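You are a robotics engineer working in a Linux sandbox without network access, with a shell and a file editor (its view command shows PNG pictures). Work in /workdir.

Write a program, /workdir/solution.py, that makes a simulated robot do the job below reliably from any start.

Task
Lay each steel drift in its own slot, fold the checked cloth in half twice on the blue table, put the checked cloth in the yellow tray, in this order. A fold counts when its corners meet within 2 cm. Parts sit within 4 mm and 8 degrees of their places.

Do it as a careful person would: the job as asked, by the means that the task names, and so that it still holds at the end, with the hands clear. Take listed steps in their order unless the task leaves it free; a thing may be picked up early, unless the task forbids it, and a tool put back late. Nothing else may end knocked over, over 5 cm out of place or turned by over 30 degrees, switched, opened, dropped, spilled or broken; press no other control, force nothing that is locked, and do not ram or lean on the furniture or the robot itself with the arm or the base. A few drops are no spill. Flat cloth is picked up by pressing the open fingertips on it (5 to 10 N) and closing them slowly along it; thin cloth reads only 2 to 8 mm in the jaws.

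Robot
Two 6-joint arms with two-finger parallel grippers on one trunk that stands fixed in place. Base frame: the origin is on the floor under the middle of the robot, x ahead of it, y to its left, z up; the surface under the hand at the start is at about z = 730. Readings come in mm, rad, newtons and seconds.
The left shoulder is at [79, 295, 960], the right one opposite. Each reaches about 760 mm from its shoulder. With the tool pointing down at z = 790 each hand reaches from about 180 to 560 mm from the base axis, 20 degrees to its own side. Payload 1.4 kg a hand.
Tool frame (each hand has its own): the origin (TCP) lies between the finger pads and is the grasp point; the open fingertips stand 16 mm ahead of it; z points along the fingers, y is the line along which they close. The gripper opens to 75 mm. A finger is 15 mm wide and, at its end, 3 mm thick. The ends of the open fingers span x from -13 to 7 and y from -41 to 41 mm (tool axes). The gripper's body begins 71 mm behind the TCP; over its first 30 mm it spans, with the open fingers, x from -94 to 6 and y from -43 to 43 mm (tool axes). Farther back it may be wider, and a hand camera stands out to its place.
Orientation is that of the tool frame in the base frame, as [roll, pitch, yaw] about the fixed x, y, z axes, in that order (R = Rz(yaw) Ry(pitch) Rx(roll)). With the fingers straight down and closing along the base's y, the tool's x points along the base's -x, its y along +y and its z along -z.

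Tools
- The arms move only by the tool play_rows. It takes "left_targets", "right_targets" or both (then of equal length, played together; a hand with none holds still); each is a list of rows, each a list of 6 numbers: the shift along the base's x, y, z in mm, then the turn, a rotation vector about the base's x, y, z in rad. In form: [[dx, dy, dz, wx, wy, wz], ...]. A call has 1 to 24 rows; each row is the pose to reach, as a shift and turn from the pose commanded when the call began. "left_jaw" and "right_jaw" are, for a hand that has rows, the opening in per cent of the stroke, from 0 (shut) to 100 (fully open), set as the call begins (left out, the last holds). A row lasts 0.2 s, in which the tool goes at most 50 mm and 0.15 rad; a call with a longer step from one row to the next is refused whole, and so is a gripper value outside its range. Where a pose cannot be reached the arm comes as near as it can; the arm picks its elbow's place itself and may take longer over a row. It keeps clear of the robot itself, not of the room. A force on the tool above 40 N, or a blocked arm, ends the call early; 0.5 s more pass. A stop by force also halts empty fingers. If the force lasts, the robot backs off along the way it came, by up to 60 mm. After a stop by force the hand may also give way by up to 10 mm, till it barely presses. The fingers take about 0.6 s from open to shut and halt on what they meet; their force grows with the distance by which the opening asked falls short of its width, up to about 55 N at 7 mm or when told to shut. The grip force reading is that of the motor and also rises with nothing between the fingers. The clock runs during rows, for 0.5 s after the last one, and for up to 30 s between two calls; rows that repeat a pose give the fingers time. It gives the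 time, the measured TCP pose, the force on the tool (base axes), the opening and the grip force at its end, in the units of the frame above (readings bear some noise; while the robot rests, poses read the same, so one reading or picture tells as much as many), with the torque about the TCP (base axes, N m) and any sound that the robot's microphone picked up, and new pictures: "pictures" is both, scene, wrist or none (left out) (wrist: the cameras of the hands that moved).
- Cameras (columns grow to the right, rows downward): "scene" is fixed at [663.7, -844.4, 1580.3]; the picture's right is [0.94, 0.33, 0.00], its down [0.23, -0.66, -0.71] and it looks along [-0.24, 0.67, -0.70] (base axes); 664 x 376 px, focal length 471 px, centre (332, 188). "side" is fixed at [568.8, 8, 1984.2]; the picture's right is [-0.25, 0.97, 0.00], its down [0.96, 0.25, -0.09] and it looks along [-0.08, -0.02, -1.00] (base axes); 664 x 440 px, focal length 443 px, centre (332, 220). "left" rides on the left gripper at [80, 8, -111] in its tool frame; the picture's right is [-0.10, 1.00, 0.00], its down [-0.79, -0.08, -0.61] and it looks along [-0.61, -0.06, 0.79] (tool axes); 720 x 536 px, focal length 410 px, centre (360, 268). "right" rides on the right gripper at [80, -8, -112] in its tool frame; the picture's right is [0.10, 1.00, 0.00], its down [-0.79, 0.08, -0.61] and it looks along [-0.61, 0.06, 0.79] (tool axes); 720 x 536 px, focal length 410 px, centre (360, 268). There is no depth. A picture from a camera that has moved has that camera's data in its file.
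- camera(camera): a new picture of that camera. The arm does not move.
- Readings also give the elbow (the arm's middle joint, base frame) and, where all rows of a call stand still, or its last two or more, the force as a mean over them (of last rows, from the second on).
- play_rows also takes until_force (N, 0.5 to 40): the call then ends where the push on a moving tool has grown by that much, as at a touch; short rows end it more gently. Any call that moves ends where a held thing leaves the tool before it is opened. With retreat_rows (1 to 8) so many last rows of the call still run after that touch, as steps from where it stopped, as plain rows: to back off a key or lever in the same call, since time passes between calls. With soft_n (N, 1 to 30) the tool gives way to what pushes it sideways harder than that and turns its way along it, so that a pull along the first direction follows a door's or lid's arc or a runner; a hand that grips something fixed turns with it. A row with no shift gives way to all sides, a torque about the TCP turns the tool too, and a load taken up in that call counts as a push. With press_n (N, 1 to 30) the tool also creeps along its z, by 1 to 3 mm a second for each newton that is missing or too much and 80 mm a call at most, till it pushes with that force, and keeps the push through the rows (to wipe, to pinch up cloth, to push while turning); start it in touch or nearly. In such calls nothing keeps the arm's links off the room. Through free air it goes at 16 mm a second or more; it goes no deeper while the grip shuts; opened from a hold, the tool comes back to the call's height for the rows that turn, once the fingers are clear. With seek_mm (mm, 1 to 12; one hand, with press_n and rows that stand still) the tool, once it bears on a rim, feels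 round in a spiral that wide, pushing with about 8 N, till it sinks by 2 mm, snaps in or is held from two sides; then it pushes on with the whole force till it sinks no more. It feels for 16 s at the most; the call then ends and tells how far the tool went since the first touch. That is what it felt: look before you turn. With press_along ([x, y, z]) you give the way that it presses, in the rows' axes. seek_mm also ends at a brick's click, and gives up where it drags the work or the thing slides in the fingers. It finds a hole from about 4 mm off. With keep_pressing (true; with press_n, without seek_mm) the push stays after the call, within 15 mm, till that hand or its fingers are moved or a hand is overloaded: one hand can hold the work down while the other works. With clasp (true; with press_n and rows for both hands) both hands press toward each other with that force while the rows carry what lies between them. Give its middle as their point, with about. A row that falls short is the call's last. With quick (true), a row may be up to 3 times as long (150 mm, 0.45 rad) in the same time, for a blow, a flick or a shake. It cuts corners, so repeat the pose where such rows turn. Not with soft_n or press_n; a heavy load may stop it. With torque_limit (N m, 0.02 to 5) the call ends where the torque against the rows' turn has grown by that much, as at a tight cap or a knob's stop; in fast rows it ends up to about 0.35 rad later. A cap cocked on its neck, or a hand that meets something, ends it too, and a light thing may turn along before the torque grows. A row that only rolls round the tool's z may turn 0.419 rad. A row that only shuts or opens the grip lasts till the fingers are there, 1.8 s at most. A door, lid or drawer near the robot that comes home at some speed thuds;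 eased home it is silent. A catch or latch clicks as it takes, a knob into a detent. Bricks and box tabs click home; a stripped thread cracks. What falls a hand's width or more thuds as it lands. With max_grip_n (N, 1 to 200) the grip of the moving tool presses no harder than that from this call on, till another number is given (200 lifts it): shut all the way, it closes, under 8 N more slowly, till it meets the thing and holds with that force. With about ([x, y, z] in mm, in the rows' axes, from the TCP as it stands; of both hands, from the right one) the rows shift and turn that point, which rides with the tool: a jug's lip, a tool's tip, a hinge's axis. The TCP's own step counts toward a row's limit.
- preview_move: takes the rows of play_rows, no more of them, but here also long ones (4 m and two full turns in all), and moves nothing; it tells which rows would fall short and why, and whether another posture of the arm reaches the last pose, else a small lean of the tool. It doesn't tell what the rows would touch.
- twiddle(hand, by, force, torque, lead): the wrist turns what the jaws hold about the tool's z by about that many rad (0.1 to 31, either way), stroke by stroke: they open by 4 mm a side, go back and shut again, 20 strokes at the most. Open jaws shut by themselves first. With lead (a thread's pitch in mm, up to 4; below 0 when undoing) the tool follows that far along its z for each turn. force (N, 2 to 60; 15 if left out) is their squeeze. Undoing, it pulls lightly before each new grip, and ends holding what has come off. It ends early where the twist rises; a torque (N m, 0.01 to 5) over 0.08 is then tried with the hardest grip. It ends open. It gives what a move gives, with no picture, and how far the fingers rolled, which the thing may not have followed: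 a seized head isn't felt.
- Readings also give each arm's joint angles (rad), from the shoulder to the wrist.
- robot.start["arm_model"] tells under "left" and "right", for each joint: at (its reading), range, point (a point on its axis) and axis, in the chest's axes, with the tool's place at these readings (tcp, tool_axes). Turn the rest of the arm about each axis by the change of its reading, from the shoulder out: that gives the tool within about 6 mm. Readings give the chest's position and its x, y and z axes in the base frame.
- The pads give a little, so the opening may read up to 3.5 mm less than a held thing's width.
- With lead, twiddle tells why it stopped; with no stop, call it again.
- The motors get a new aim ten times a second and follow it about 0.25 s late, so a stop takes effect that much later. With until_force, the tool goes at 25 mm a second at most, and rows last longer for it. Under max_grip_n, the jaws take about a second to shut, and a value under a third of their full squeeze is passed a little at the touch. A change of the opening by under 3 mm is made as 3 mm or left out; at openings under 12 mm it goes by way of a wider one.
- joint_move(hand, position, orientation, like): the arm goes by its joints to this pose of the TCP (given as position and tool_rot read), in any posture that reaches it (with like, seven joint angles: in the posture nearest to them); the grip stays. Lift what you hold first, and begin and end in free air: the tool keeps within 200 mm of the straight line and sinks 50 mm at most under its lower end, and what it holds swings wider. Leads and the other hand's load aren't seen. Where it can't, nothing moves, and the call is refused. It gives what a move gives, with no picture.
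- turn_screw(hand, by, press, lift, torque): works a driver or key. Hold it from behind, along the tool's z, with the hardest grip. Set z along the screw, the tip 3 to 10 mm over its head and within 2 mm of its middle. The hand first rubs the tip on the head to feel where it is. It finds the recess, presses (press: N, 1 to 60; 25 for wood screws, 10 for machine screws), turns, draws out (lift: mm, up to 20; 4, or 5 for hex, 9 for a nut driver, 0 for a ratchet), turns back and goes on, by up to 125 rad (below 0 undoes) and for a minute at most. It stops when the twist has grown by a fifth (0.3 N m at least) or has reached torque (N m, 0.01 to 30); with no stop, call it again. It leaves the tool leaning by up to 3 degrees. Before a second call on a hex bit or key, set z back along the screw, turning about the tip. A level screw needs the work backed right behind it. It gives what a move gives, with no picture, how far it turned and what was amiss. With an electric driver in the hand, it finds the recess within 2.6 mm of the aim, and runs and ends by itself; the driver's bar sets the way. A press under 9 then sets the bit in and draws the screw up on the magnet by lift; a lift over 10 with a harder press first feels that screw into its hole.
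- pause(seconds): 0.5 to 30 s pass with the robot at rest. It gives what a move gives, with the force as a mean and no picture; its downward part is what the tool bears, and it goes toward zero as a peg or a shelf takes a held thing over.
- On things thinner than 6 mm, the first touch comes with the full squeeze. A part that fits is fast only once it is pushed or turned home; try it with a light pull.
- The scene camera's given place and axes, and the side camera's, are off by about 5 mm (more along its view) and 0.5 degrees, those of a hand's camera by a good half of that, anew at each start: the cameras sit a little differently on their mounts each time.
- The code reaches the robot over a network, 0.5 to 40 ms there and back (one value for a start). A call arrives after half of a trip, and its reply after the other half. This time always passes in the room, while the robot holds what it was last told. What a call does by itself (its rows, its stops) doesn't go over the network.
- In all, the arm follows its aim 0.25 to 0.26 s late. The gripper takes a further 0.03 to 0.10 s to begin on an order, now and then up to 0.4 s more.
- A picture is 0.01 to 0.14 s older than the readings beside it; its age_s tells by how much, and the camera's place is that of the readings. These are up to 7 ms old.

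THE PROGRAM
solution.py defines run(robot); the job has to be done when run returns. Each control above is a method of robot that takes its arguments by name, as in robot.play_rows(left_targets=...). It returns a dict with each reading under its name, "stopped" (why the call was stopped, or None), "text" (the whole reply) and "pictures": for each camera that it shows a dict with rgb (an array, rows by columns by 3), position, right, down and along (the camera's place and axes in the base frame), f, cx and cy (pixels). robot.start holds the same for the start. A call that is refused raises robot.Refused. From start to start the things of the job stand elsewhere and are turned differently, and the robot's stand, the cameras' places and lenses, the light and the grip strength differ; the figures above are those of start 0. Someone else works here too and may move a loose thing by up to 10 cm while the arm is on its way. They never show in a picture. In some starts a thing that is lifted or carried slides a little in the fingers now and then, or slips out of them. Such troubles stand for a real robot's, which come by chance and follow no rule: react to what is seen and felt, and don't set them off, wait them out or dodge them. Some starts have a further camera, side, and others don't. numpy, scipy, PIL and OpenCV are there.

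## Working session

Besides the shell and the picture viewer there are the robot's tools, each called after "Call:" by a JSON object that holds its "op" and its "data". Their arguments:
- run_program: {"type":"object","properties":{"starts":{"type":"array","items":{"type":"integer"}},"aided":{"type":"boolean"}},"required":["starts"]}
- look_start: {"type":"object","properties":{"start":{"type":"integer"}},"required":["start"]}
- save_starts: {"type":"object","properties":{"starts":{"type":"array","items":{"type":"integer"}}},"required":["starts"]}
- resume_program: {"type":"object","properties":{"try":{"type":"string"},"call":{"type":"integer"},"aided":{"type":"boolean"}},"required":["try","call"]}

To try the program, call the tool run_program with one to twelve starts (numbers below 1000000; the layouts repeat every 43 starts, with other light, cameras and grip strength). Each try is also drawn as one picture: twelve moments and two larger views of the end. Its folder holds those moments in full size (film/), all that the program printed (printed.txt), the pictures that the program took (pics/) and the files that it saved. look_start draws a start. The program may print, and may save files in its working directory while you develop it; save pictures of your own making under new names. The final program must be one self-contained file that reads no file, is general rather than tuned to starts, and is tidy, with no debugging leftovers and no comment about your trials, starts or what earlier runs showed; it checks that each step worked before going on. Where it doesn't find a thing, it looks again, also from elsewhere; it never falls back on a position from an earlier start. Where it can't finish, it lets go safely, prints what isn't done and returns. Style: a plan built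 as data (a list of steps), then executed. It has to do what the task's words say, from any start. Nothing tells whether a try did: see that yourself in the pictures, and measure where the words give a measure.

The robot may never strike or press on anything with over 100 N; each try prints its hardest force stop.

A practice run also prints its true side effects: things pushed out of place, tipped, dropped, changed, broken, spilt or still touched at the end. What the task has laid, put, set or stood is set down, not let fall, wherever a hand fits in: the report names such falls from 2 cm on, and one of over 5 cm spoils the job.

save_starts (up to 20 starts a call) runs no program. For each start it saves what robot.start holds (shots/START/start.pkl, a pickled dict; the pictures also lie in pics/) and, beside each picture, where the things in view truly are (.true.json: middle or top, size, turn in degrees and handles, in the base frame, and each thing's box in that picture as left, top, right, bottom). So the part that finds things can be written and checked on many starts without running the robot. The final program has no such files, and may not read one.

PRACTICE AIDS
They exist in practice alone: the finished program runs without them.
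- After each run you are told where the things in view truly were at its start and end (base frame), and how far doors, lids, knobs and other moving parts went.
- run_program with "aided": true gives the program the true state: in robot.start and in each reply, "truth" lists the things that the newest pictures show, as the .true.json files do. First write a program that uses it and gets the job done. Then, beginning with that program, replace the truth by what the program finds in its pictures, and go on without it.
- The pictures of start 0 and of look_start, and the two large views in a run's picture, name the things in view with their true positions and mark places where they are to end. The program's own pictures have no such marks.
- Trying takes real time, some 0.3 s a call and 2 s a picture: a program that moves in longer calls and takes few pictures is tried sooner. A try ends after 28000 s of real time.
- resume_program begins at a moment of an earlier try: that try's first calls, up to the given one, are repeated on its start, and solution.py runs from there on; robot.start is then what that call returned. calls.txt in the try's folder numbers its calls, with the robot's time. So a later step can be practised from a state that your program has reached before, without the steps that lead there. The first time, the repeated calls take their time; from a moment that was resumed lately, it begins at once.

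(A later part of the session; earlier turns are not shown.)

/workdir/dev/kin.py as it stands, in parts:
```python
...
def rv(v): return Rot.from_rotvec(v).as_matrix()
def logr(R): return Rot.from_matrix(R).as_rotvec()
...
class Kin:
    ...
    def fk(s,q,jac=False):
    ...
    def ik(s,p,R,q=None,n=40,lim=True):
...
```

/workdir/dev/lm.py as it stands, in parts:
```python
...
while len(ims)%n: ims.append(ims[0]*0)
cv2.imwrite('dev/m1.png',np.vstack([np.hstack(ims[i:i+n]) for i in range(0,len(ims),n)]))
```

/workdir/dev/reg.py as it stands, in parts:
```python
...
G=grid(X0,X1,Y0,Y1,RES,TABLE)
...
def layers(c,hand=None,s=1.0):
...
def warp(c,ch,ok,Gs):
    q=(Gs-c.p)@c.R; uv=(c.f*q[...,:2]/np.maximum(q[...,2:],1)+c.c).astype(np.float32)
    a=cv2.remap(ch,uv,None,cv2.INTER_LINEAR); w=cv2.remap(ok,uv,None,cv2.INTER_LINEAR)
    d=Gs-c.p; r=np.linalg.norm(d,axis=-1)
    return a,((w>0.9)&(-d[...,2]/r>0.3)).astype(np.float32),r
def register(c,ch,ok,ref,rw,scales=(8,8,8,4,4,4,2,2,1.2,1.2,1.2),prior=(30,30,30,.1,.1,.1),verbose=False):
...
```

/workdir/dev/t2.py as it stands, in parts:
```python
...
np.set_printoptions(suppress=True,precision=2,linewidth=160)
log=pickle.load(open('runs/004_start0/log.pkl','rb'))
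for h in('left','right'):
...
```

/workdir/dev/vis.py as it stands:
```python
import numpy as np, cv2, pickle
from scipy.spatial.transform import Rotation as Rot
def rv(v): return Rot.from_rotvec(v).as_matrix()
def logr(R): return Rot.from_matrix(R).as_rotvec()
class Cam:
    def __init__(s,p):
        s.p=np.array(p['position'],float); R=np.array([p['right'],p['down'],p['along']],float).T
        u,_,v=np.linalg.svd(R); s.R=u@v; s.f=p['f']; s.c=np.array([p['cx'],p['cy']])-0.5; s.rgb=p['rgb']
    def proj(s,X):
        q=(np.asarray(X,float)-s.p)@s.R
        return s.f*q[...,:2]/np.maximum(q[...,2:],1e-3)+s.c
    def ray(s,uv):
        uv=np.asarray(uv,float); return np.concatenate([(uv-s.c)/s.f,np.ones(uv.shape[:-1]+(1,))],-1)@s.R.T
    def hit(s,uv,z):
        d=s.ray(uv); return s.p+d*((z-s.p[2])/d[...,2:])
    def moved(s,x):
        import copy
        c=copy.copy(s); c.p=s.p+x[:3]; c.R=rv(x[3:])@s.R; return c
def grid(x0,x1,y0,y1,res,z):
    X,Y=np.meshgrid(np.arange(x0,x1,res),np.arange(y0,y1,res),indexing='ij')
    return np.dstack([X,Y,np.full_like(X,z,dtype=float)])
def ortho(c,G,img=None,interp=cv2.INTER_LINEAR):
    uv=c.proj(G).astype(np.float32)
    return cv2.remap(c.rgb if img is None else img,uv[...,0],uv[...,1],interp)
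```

```bash
cd /workdir; cat > dev/t3.py <<'E'
import sys,time; sys.path.insert(0,'dev')
from reg import *; from kin import *
np.set_printoptions(suppress=True,precision=2,linewidth=200)
run=sys.argv[1]
log=pickle.load(open(run+'/log.pkl','rb'))
T=[t for t in log[4][2]['truth'] if t['name']=='blue table'][0]['top']
tab=((abs(G[...,0]-T[0])<270)&(abs(G[...,1]-T[1])<480)&(G[...,0]>T[0]-260))
c=Cam(log[4][2]['pictures']['side']); ch,ok=layers(c,s=0.6); ref,rw,_=warp(c,ch,ok,G); rw*=tab
out=[]; last={}
for i,(n,a,o) in enumerate(log):
    for h in('left','right'):
        if h not in o['pictures'] or 25<i<30: continue
        c=Cam(o['pictures'][h]); ch,ok=layers(c,h,1.5); t=time.time()
        P=np.array(o[h+'_position']); RR=Rot.from_euler('xyz',o[h+'_tool_rot']).as_matrix()
        k=Kin(log[0][2],h); q0,_=k.ik(P,RR,np.array(o[h+'_joint angles'])[J],lim=False)
        c1=c
        if h in last:
            P1,R1=k.fk(q0+last[h]); D=R1@RR.T; c1=c.moved(np.r_[P1+D@(c.p-P)-c.p,logr(D)])
        c2,ncc,sd=register(c1,ch,ok,ref,rw,scales=(8,8,4,4,2,2,1.2,1.2,1.2) if h not in last else (4,4,2,2,1.2,1.2))
        D=c2.R@c.R.T; P2=c2.p+D@(P-c.p)
        q1,_=k.ik(P2,D@RR,q0,lim=False)
        if h not in last and ncc>0.85: last[h]=q1-q0
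        if sd is None: continue
        print(i,h,round(ncc,2),'dp',P2-P,'dr',np.degrees(logr(D)),'dq',np.degrees(q1-q0),'sd',sd[:3].max().round(1),np.degrees(sd[3:]).max().round(2))
        out.append(dict(i=i,h=h,ncc=ncc,q=q0,P=P,R=RR,cp=c.p,cR=c.R,tp=c2.p,tR=c2.R,sd=sd,cmd=o.get('cmd')))
pickle.dump((log[0][2],out),open(run+'/poses.pkl','wb'))
E
python3 dev/t3.py runs/006_start26 > dev/a.txt & python3 dev/t3.py runs/006_start6 > dev/b.txt; wait;  python3 dev/t3.py runs/006_start1 > dev/c.txt; cat dev/a.txt; head -24 dev/b.txt
```

```text
0 left 0.98 dp [2.3  6.58 0.52] dr [ 1.33  3.05 -0.55] dq [-1.27  2.91 -2.91  3.32 -0.1  -1.82] sd 0.2 0.03
0 right 0.96 dp [ 7.38 -5.35 -4.22] dr [-1.84 -0.02  2.04] dq [-0.63  1.73 -1.2   0.65  1.4  -2.65] sd 0.2 0.02
5 left 0.97 dp [ 3.43 -5.54 -0.91] dr [-1.75  3.04 -0.38] dq [ 0.34  3.61 -5.94  5.64 -1.2   0.02] sd 0.5 0.16
6 left 0.98 dp [-2.55  5.29 -4.11] dr [ 0.12  3.85 -0.62] dq [ -0.66   7.1  -13.04   9.74  -0.7   -1.15] sd 0.2 0.03
7 left 0.96 dp [-0.17 -0.73 -1.31] dr [-0.86  3.58 -0.75] dq [-0.16  3.06 -4.32  4.92 -0.78 -0.79] sd 0.5 0.14
8 left 0.94 dp [ 0.92  8.93 -6.69] dr [ 1.19  3.52 -0.69] dq [-1.69  3.26 -2.99  3.88 -0.83 -2.28] sd 0.1 0.02
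9 left 0.98 dp [-13.08   1.16 -20.44] dr [-0.64  6.25 -0.86] dq [ -0.32   9.56 -15.44  12.53  -0.58  -1.11] sd 0.3 0.05
10 left 0.98 dp [ 2.03  6.33 -5.21] dr [ 1.3   3.44 -0.64] dq [-0.97  3.29 -4.42  4.04 -0.39 -1.75] sd 0.2 0.03
11 left 0.95 dp [ 2.52  4.21 -2.31] dr [ 0.12  3.37 -0.75] dq [-0.98  4.02 -3.84  3.98 -0.15 -1.9 ] sd 0.3 0.03
12 left 0.98 dp [-0.51  6.56 -5.38] dr [ 0.7   3.7  -0.75] dq [-0.94  3.15 -4.41  4.87 -0.82 -1.51] sd 0.2 0.02
13 left 0.97 dp [ 1.65 -3.82 -5.4 ] dr [-0.93  3.37 -0.84] dq [ 0.26  3.64 -3.01  2.66 -0.93 -0.38] sd 0.4 0.06
14 left 0.97 dp [ 0.94  8.99 -3.05] dr [ 1.6   3.32 -0.59] dq [-1.42  2.7  -2.92  3.68 -0.45 -1.98] sd 0.2 0.02
15 left 0.98 dp [ 1.11  7.61 -2.6 ] dr [ 1.59  3.05 -0.81] dq [-0.98  2.79 -3.46  3.98 -0.12 -1.8 ] sd 0.3 0.04
16 left 0.98 dp [ 3.34 -3.16 -2.31] dr [-0.55  3.01 -0.72] dq [ 0.18  3.5  -3.83  3.18 -0.68 -0.57] sd 0.5 0.1
17 left 0.97 dp [ 1.03 -1.2  -2.22] dr [-0.47  3.37 -0.59] dq [-0.12  3.33 -3.4   3.31 -0.7  -0.63] sd 0.3 0.04
18 left 0.99 dp [-0.82  8.71 -3.32] dr [ 0.92  3.75 -0.59] dq [-0.97  4.73 -8.23  7.34 -0.51 -1.49] sd 0.2 0.04
19 left 0.97 dp [-0.77  1.7  -1.85] dr [-0.78  3.87 -0.44] dq [-0.38  4.29 -6.87  6.57 -0.57 -0.75] sd 0.2 0.03
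20 left 0.92 dp [ 1.72 10.71 -3.84] dr [ 1.46  3.48 -0.7 ] dq [-2.01  2.95 -3.08  4.06 -0.71 -2.61] sd 0.2 0.03
21 left 0.96 dp [-5.06  2.68 -2.75] dr [-0.12  4.53 -0.66] dq [-0.38  5.65 -9.67  8.52 -0.6  -1.02] sd 0.3 0.09
22 left 0.96 dp [ 0.66 -5.18 -0.51] dr [-1.01  3.15 -0.7 ] dq [ 0.46  3.36 -5.34  5.21 -0.69 -0.22] sd 0.4 0.09
23 left 0.97 dp [-0.85  3.97 -3.92] dr [ 0.08  3.74 -0.58] dq [-0.76  2.98 -4.    4.69 -0.76 -1.16] sd 0.2 0.02
24 left 0.98 dp [-1.48  1.94 -5.99] dr [ 0.05  3.97 -1.02] dq [-0.36  4.26 -7.62  7.27 -0.87 -1.13] sd 0.3 0.04
25 left 0.98 dp [-1.65  2.08 -6.26] dr [ 0.04  3.94 -1.04] dq [-0.38  4.19 -7.42  7.11 -0.89 -1.16] sd 0.3 0.04
79 right 0.97 dp [ 8.12 -2.35 -4.26] dr [-1.86  0.63  1.29] dq [-0.03  2.83 -2.97  1.87  1.07 -1.94] sd 0.3 0.04
80 right 0.98 dp [ 4.44 -3.36 -3.5 ] dr [-2.17  1.33  1.63] dq [-0.2   2.58 -3.8   2.43  0.84 -2.3 ] sd 0.3 0.04
81 right 0.97 dp [ 6.41 -5.75 -4.48] dr [-2.23  0.41  1.97] dq [-0.54  2.11 -2.36  1.49  1.27 -2.65] sd 0.2 0.02
82 right 0.97 dp [ 5.04 -2.27 -2.21] dr [-1.78  1.12  1.91] dq [ 0.08  2.41 -3.54  2.66  1.02 -1.99] sd 0.7 0.14
83 right 0.99 dp [ 6.2   0.33 -2.99] dr [-1.66  1.1   2.02] dq [  0.3   10.68 -20.46  11.53   1.14  -1.83] sd 0.4 0.07
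84 right 0.98 dp [ 5.33 -4.68 -3.79] dr [-2.07  0.92  1.82] dq [-0.33  2.28 -3.08  2.25  0.96 -2.37] sd 0.8 0.1
85 right 0.96 dp [ 5.07 -1.91 -4.06] dr [-1.57  1.18  1.62] dq [ 0.11  2.58 -1.98  0.75  0.77 -1.81] sd 0.3 0.04
86 right 0.95 dp [10.34 -6.56 -5.45] dr [-2.46 -0.03  1.58] dq [-1.06  2.38 -2.26  1.6   0.89 -3.06] sd 0.3 0.04
87 right 0.93 dp [ 6.25 -2.42 -5.55] dr [-1.74  1.18  1.38] dq [-0.07  3.41 -1.64 -0.26  0.62 -1.97] sd 0.3 0.03
88 right 0.98 dp [ 8.34 -4.84 -2.24] dr [-1.72  0.76  1.74] dq [-0.58  2.42 -2.95  2.    1.03 -2.4 ] sd 0.2 0.04
89 right 0.96 dp [ 6.19 -1.9  -5.17] dr [-1.68  1.15  1.57] dq [ 0.    3.35 -2.01  0.04  0.54 -2.04] sd 0.3 0.04
90 right 0.97 dp [ 6.72 -4.31 -2.34] dr [-1.59  0.93  1.63] dq [-0.37  2.33 -2.59  1.63  0.92 -2.14] sd 0.3 0.07
0 left 0.98 dp [ 4.12  8.25 -0.81] dr [-1.06  0.45 -0.64] dq [-2.    0.54 -0.42  0.04 -1.14 -2.63] sd 0.2 0.03
0 right 0.97 dp [ 6.94  8.67 -2.63] dr [-0.01 -0.59 -3.3 ] dq [ 0.13  1.74 -1.83 -0.31  0.44  3.43] sd 0.2 0.02
5 left 0.98 dp [ 2.61  5.83 -0.18] dr [-1.61  0.08 -0.62] dq [-1.35  1.06 -1.71  0.67 -1.71 -1.88] sd 0.5 0.15
6 left 0.98 dp [ 4.1   9.43 -1.42] dr [-0.83  0.75 -0.81] dq [-1.39  2.78 -5.07  2.87 -1.5  -1.85] sd 0.2 0.04
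7 left 0.98 dp [ 4.96  6.82 -1.95] dr [-1.1   0.63 -0.78] dq [-1.47  1.84 -2.29  1.27 -1.45 -2.01] sd 0.3 0.06
8 left 0.95 dp [ 5.47  8.4  -1.6 ] dr [-0.41  0.5  -0.99] dq [-2.32  1.25 -1.08  0.74 -1.95 -2.77] sd 0.2 0.02
9 left 0.98 dp [ 7.09  5.96 -0.67] dr [-0.66  0.   -1.08] dq [ -0.85   6.19 -11.98   6.38  -1.34  -1.63] sd 0.3 0.04
10 left 0.97 dp [ 1.53  8.25 -2.35] dr [-0.8   0.98 -0.82] dq [-1.56 -0.19  0.71 -0.98 -1.47 -2.42] sd 0.2 0.03
11 left 0.97 dp [ 7.15  4.97 -0.55] dr [-0.76  0.05 -0.87] dq [-1.72  2.02 -1.91  1.07 -1.02 -2.75] sd 0.2 0.03
12 left 0.98 dp [ 3.57  8.7  -1.55] dr [-0.74  0.72 -1.01] dq [-1.64  0.77 -0.95  0.5  -1.82 -2.13] sd 0.2 0.03
13 left 0.98 dp [ 3.03  5.1  -1.58] dr [-1.17  0.28 -1.24] dq [-1.81  0.85 -0.57 -0.74 -1.94 -2.73] sd 0.3 0.05
14 left 0.97 dp [ 3.84  9.5  -1.12] dr [-0.65  0.77 -0.8 ] dq [-2.16  0.22 -0.01 -0.08 -1.56 -2.7 ] sd 0.2 0.02
15 left 0.98 dp [ 3.89  8.53 -0.91] dr [-0.74  0.63 -0.91] dq [-1.74  0.22 -0.07 -0.06 -1.3  -2.49] sd 0.2 0.03
16 left 0.98 dp [ 2.39  4.69 -0.84] dr [-1.33  0.18 -0.82] dq [-1.58  0.51 -0.42 -0.53 -1.38 -2.45] sd 0.4 0.08
17 left 0.98 dp [ 2.58  7.09 -0.72] dr [-1.08  0.33 -0.72] dq [-2.09  0.76 -0.68 -0.17 -1.52 -2.64] sd 0.2 0.03
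18 left 0.98 dp [ 4.42  9.3  -1.32] dr [-0.65  0.76 -0.72] dq [-1.44  1.32 -2.18  1.4  -1.34 -1.9 ] sd 0.2 0.04
19 left 0.97 dp [ 5.67  8.11 -2.87] dr [-1.12  0.54 -0.72] dq [-1.34  2.43 -3.52  1.9  -1.39 -1.87] sd 0.2 0.03
20 left 0.97 dp [ 5.17  7.99 -1.31] dr [-0.66  0.7  -1.04] dq [-2.31  0.82 -0.73  0.48 -1.78 -2.98] sd 0.2 0.02
21 left 0.96 dp [ 4.05  6.55 -0.73] dr [-1.19  0.45 -0.96] dq [-1.12  1.96 -3.56  1.97 -1.39 -1.98] sd 0.2 0.05
22 left 0.98 dp [ 2.85  5.39 -1.09] dr [-1.22  0.11 -0.92] dq [-1.06  1.18 -1.66  0.65 -1.28 -1.93] sd 0.3 0.07
23 left 0.97 dp [ 3.92  8.72 -1.38] dr [-0.81  0.63 -0.89] dq [-1.8   1.07 -1.32  0.69 -1.71 -2.26] sd 0.2 0.02
24 left 0.98 dp [ 3.88  6.54 -1.73] dr [-0.73  0.74 -1.29] dq [-1.11  1.69 -2.97  1.9  -1.76 -1.82] sd 0.3 0.04
25 left 0.98 dp [ 3.93  6.42 -1.79] dr [-0.75  0.74 -1.29] dq [-1.11  1.71 -2.99  1.9  -1.77 -1.81] sd 0.3 0.04
79 right 0.96 dp [0.46 7.24 2.67] dr [ 0.77  0.81 -3.04] dq [ 1.13 -0.07 -0.48 -0.43  0.68  4.51] sd 0.3 0.04
```

```bash
cd /workdir; cat > dev/t5.py <<'E'
import sys; sys.path.insert(0,'dev')
from kin import *; import pickle
from scipy.optimize import least_squares
np.set_printoptions(suppress=True,precision=2,linewidth=200)
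def torque(k,q):
    p,R,Jm=k.fk(q,True)
    return Jm[2]/500
for run in sys.argv[1:]:
  st,D=pickle.load(open(run+'/poses.pkl','rb'))
  K={h:Kin(st,h) for h in('left','right')}
  D=[d for d in D if d['ncc']>0.85]
  for d in D:
      d['mp']=(d['cp']-d['P'])@d['R']; d['mR']=d['R'].T@d['cR']; d['tau']=torque(K[d['h']],d['q'])
  def res(x,raw=False):
    r=[]
    for d in D:
        y=x[6:24] if d['h']=='left' else x[24:42]
        p,R=K[d['h']].fk(d['q']+y[:6]+y[12:18]*d['tau'])
        cp=p+R@(d['mp']+y[6:9]); cR=R@rv(y[9:12])@d['mR']
        W=rv(x[3:6]); c0=np.array([500,0,730]); cp=W@(cp-c0)+c0+x[:3]; cR=W@cR
        Dm=d['tR']@cR.T; off=d['R']@(-d['mp'])
        r.append(np.r_[(d['tp']+d['tR']@d['cR'].T@off)-(cp+cR@d['cR'].T@off),np.degrees(logr(Dm))])
    r=np.array(r)
    if raw: return r
    pr=np.r_[[8,8,4],[.01]*3,np.tile(np.r_[[.05]*6,[3]*3,[.006]*3,[FL]*6],2)]
    return np.r_[(r/np.array([1,1,1,.2,.2,.2])).ravel(),x/pr]
  for FL in (1e-5,0.05):
    s=least_squares(res,np.zeros(42),loss='soft_l1'); x=s.x; r=res(x,True)
    print(run,FL,'world',x[:3],np.degrees(x[3:6]))
    for y in(x[6:24],x[24:]): print('  dq',np.degrees(y[:6]),'mount',y[6:9],np.degrees(y[9:12]),'flex',np.degrees(y[12:]))
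    print('  med abs',np.median(abs(r),0),'90%',np.percentile(abs(r),90,axis=0))
  if run==sys.argv[1]:
    for d,e in zip(D,r): print(d['i'],d['h'][0],d['q'],e)
E
python3 dev/t5.py runs/006_start26 runs/006_start6 runs/006_start1
```

```text
runs/006_start26 1e-05 world [18.79 -1.18  4.4 ] [-0.   -1.11 -0.4 ]
  dq [-0.45  1.36 -0.51  3.7  -0.28 -0.6 ] mount [ 3.35  0.02 -2.11] [0.43 0.3  0.01] flex [-0. -0. -0. -0.  0.  0.]
  dq [ 0.8   0.81  0.26  1.39  0.78 -1.54] mount [-0.01 -1.47 -0.55] [-0.18  0.09  0.02] flex [-0. -0. -0. -0. -0. -0.]
  med abs [0.39 0.83 0.42 0.06 0.11 0.09] 90% [1.45 1.83 1.01 0.17 0.33 0.23]
runs/006_start26 0.05 world [19.96 -1.28  3.76] [ 0.02 -1.17 -0.41]
  dq [-0.47  0.37  0.06  4.01 -0.35 -0.59] mount [ 3.51 -0.09 -0.73] [0.38 0.26 0.02] flex [-0.   -0.82  1.03 -2.28 -0.44  0.03]
  dq [ 0.85 -0.13  0.7   1.57  0.79 -1.49] mount [-0.06 -1.22 -0.17] [-0.18  0.17  0.01] flex [-0.   -0.87  0.68 -1.5  -1.26 -0.  ]
  med abs [0.34 0.69 0.43 0.04 0.06 0.1 ] 90% [1.49 1.42 1.38 0.15 0.12 0.22]
0 l [0.46 0.13 1.64 1.36 1.57 0.46] [ 2.35 -0.52 -0.63  0.11  0.02 -0.03]
0 r [0.74 0.24 1.5  1.4  1.57 0.74] [ 0.63  0.26 -0.23  0.13 -0.1   0.13]
5 l [-0.18  0.67  1.55  0.84  1.77  1.22] [ 0.19  0.29  1.37 -0.29 -0.07  0.27]
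6 l [0.14 1.03 0.76 1.07 1.61 0.14] [-0.68  1.91  0.43  0.   -0.05  0.09]
7 l [-0.06  0.43  1.89  0.62  1.53 -0.2 ] [ 0.34 -1.13  0.57 -0.02 -0.07 -0.07]
8 l [ 0.29  0.05  2.26  0.36  1.38 -0.34] [ 0.09  1.11  0.32  0.04 -0.1   0.11]
9 l [-0.07  1.09  0.65  0.99  1.23 -0.7 ] [-11.9   -1.18 -12.47  -0.13   2.25  -0.07]
10 l [0.43 0.62 1.47 0.91 2.03 1.26] [ 0.04  1.3  -0.39 -0.04  0.07  0.03]
11 l [ 0.05  0.03  2.34  0.66  1.14 -1.3 ] [-0.04 -1.39  0.91 -0.   -0.03 -0.06]
12 l [0.26 0.55 1.49 0.71 1.68 0.27] [ 0.29  1.56  0.52 -0.07 -0.09  0.01]
13 l [-0.04  0.03  2.25  0.59  1.88  0.81] [ 0.39 -1.05 -1.12 -0.13 -0.02 -0.1 ]
14 l [0.47 0.25 1.9  0.76 1.69 0.46] [0.44 0.91 0.1  0.07 0.04 0.08]
15 l [0.46 0.48 1.67 0.86 1.64 0.46] [ 0.44 -0.51 -0.88  0.16 -0.24 -0.21]
16 l [0.04 0.23 1.96 0.95 1.82 1.49] [ 0.25 -0.95 -0.86 -0.1  -0.07 -0.11]
17 l [0.04 0.14 2.24 0.6  1.73 0.75] [ 0.21 -0.11 -0.33  0.04  0.05  0.06]
18 l [0.3  0.94 0.97 0.98 1.59 0.05] [ 0.12  1.69  0.54  0.03 -0.03  0.09]
19 l [-0.08  0.72  1.27  0.99  1.48 -0.49] [ 0.1   0.39 -0.13  0.07  0.12  0.22]
20 l [ 0.42  0.2   2.23  0.42  1.52 -0.15] [ 0.51  0.76  0.12 -0.08  0.04  0.01]
21 l [0.1  1.04 0.9  1.12 1.57 0.05] [-4.22 -0.21 -2.52  0.09  0.81 -0.08]
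22 l [-0.11  0.73  1.43  0.94  1.62  0.73] [-0.66 -1.44 -0.64  0.23 -0.07 -0.13]
23 l [0.13 0.43 1.85 0.53 1.62 0.13] [-0.15  0.97  0.43 -0.02 -0.03  0.16]
24 l [0.1  0.95 1.15 0.59 1.62 0.09] [-0.27 -0.88  1.65 -0.04 -0.08 -0.23]
25 l [0.1  0.95 1.15 0.59 1.62 0.09] [-0.44 -0.74  1.4  -0.05 -0.11 -0.24]
79 r [ 0.25  0.17  2.3   0.29  1.21 -0.74] [ 0.72 -0.35  0.79 -0.04  0.   -0.22]
80 r [0.47 0.78 1.23 0.87 1.99 1.01] [-0.21 -0.67  0.48  0.01 -0.02 -0.01]
81 r [0.71 0.59 1.46 1.01 1.76 1.14] [ 0.16 -0.13 -0.11  0.03 -0.01  0.12]
82 r [0.35 0.64 1.65 0.7  1.63 0.36] [-0.87  0.94  0.4  -0.13  0.06  0.1 ]
83 r [ 0.28  1.14  0.66  1.25  1.44 -0.98] [-1.74  0.39 -0.27 -0.03 -0.06  0.17]
84 r [0.52 0.68 1.61 0.67 1.72 0.67] [-0.81  0.13 -0.19  0.01  0.07  0.05]
85 r [0.23 0.08 2.24 0.51 1.65 0.22] [-0.37  0.58 -0.48 -0.03  0.03 -0.05]
86 r [ 0.78  0.36  1.88  0.57  1.56 -0.06] [ 1.11 -0.23 -0.04  0.16 -0.   -0.06]
87 r [ 0.2  -0.23  2.52  0.36  1.57 -0.02] [ 0.16  0.03 -0.22 -0.02  0.12 -0.07]
88 r [ 0.48  0.45  1.92  0.69  1.56 -0.2 ] [ 0.31 -0.53 -0.05  0.09  0.03 -0.12]
89 r [ 0.2  -0.08  2.63  0.11  1.61  0.06] [ 0.18  0.69  0.07  0.03 -0.01  0.1 ]
90 r [0.34 0.32 2.13 0.54 1.58 0.03] [-0.01 -0.64  0.16 -0.01 -0.   -0.18]
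runs/006_start6 1e-05 world [5.79 2.81 3.96] [-0.21 -0.6  -0.43]
  dq [-0.54  0.58  0.05  0.19 -0.86 -0.84] mount [-0.29  2.4  -0.71] [ 0.22  0.26 -0.04] flex [-0. -0. -0. -0. -0.  0.]
  dq [-0.14  0.2   0.68 -0.71 -0.32  2.81] mount [-3.96  1.23  0.46] [-0.06 -0.08  0.  ] flex [ 0. -0. -0.  0. -0. -0.]
  med abs [0.18 0.76 0.28 0.06 0.1  0.11] 90% [0.56 1.54 0.88 0.18 0.22 0.21]
runs/006_start6 0.05 world [6.81 3.16 3.76] [-0.21 -0.64 -0.39]
  dq [-0.49  0.08  0.27  0.36 -0.9  -0.83] mount [-0.21  2.35  0.06] [ 0.19  0.23 -0.04] flex [ 0.   -0.39  0.33 -1.01 -0.82  0.02]
  dq [-0.13 -0.66  1.08 -0.63 -0.32  2.88] mount [-3.88  1.38  1.  ] [-0.05 -0.01 -0.  ] flex [ 0.   -0.73  0.39 -0.92 -2.14  0.01]
  med abs [0.23 0.79 0.21 0.06 0.05 0.11] 90% [0.64 1.46 0.9  0.16 0.14 0.2 ]
runs/006_start1 1e-05 world [  9.23 -13.01   6.17] [-0.2  -1.22 -1.29]
  dq [-0.73  1.48 -0.52  3.1   1.59  1.76] mount [-3.21  0.36 -1.31] [-0.16  0.46 -0.04] flex [ 0. -0. -0. -0.  0. -0.]
  dq [ 1.49  1.    0.52 -1.15  0.36  0.52] mount [-2.1   4.78  2.79] [ 0.13  0.01 -0.06] flex [-0. -0. -0. -0. -0. -0.]
  med abs [0.37 1.25 0.32 0.06 0.1  0.11] 90% [1.67 2.08 1.07 0.11 0.33 0.25]
runs/006_start1 0.05 world [ 10.59 -13.32   5.28] [-0.22 -1.27 -1.32]
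  dq [-0.74  0.3  -0.06  3.49  1.56  1.79] mount [-3.12  0.26  0.23] [-0.21  0.41 -0.03] flex [-0.   -0.89  0.69 -2.07 -0.65  0.01]
  dq [ 1.58  0.11  1.03 -0.99  0.35  0.58] mount [-2.06  4.94  3.02] [ 0.12  0.07 -0.06] flex [-0.   -0.76  0.77 -1.34 -0.78 -0.01]
  med abs [0.37 0.91 0.3  0.04 0.08 0.11] 90% [1.9  1.76 1.34 0.11 0.19 0.24]
```

```bash
cd /workdir; cat > dev/t6.py <<'E'
import sys; sys.path.insert(0,'dev')
from vis import *
run='runs/004_start0'
from reg import *
log=pickle.load(open(run+'/log.pkl','rb'))
tab=((abs(G[...,0]-545)<275)&(abs(G[...,1]+15)<485)&(G[...,0]>285))
c=Cam(log[22][2]['pictures']['side']); ch,ok=layers(c,s=0.6); ref,rw,_=warp(c,ch,ok,G); rw*=tab
c=Cam(log[4][2]['pictures']['left']); ch,ok=layers(c,'left',1.5); c,ncc,sd=register(c,ch,ok,ref,rw)
g=grid(480,700,110,370,0.25,748)
a=ortho(c,g,interp=cv2.INTER_CUBIC)
for x in range(480,700,20): cv2.putText(a,str(x),(0,int((x-480)*4)),0,.5,(0,255,0)); cv2.line(a,(0,(x-480)*4),(20,(x-480)*4),(0,255,0))
for y in range(120,370,20): cv2.putText(a,str(y),((y-110)*4,30),0,.5,(0,255,0)); cv2.line(a,((y-110)*4,0),((y-110)*4,15),(0,255,0))
im=log[9][2]['pictures']['left']['rgb']; b=cv2.resize(im[0:220,460:720],None,fx=4,fy=4,interpolation=cv2.INTER_CUBIC)
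im=log[12][2]['pictures']['left']['rgb']; d=cv2.resize(im[0:260,0:693],(2080,780),interpolation=cv2.INTER_CUBIC)
cv2.imwrite('dev/m1.png',np.vstack([np.hstack([a,b]),d])[:,:,::-1])
E
python3 dev/t6.py
```

```text
(no output)
```

View /workdir/dev/m1.png

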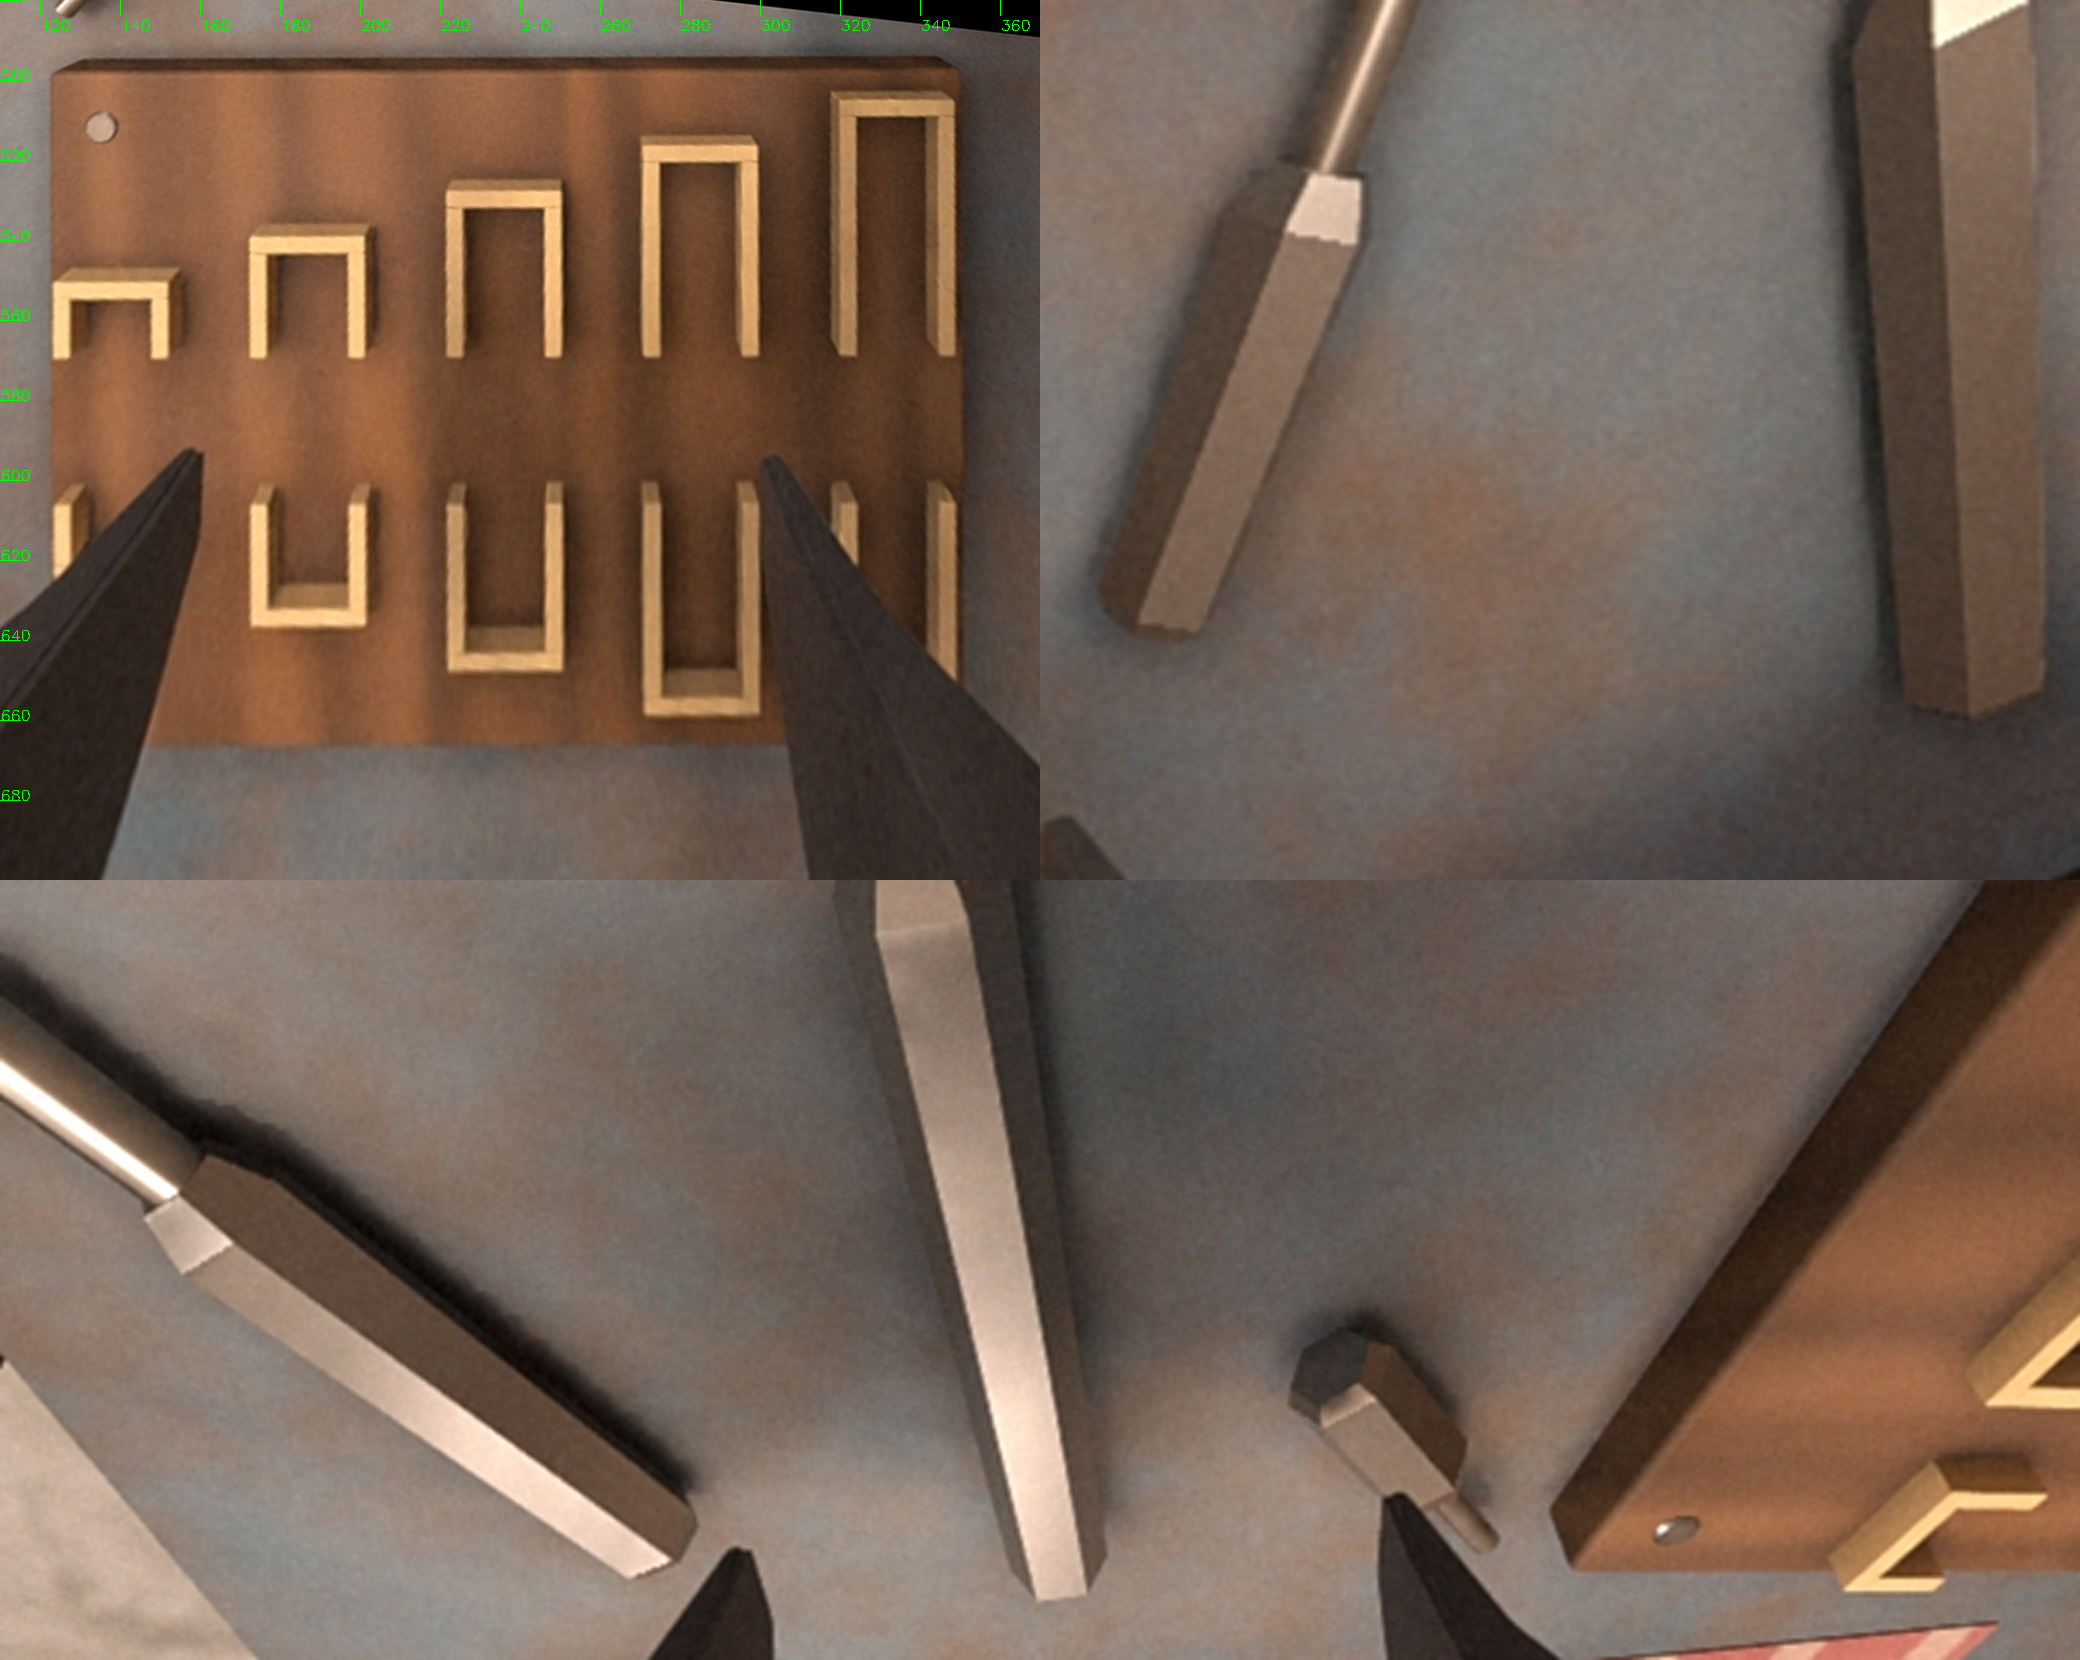

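```bash
cd /workdir; cat > dev/t7.py <<'E'
import sys; sys.path.insert(0,'dev')
from vis import *
log=pickle.load(open('runs/006_start26/log.pkl','rb'))
ims=[]
for i in (25,27,28,29):
    im=log[i][2]['pictures']['left']['rgb']; print(log[i][2]['left_gripper_width'])
    im=(255*(im/255.)**0.6).astype(np.uint8)
    b=cv2.resize(im[180:536],None,fx=1.45,fy=1.45,interpolation=cv2.INTER_CUBIC); ims.append(b)
a=np.vstack([np.hstack(ims[:2]),np.hstack(ims[2:])])
z=[]
for i,u in ((25,255),(25,470),(28,360),(29,360)):
    im=log[i][2]['pictures']['left']['rgb']; im=(255*(im/255.)**0.6).astype(np.uint8)
    z.append(cv2.resize(im[195:315,u-43:u+44],None,fx=6,fy=6,interpolation=cv2.INTER_CUBIC))
cv2.imwrite('dev/m1.png',np.vstack([a,np.hstack(z)])[:,:,::-1])
E
python3 dev/t7.py
```

```text
74.9
30.1
17.0
0.0
```

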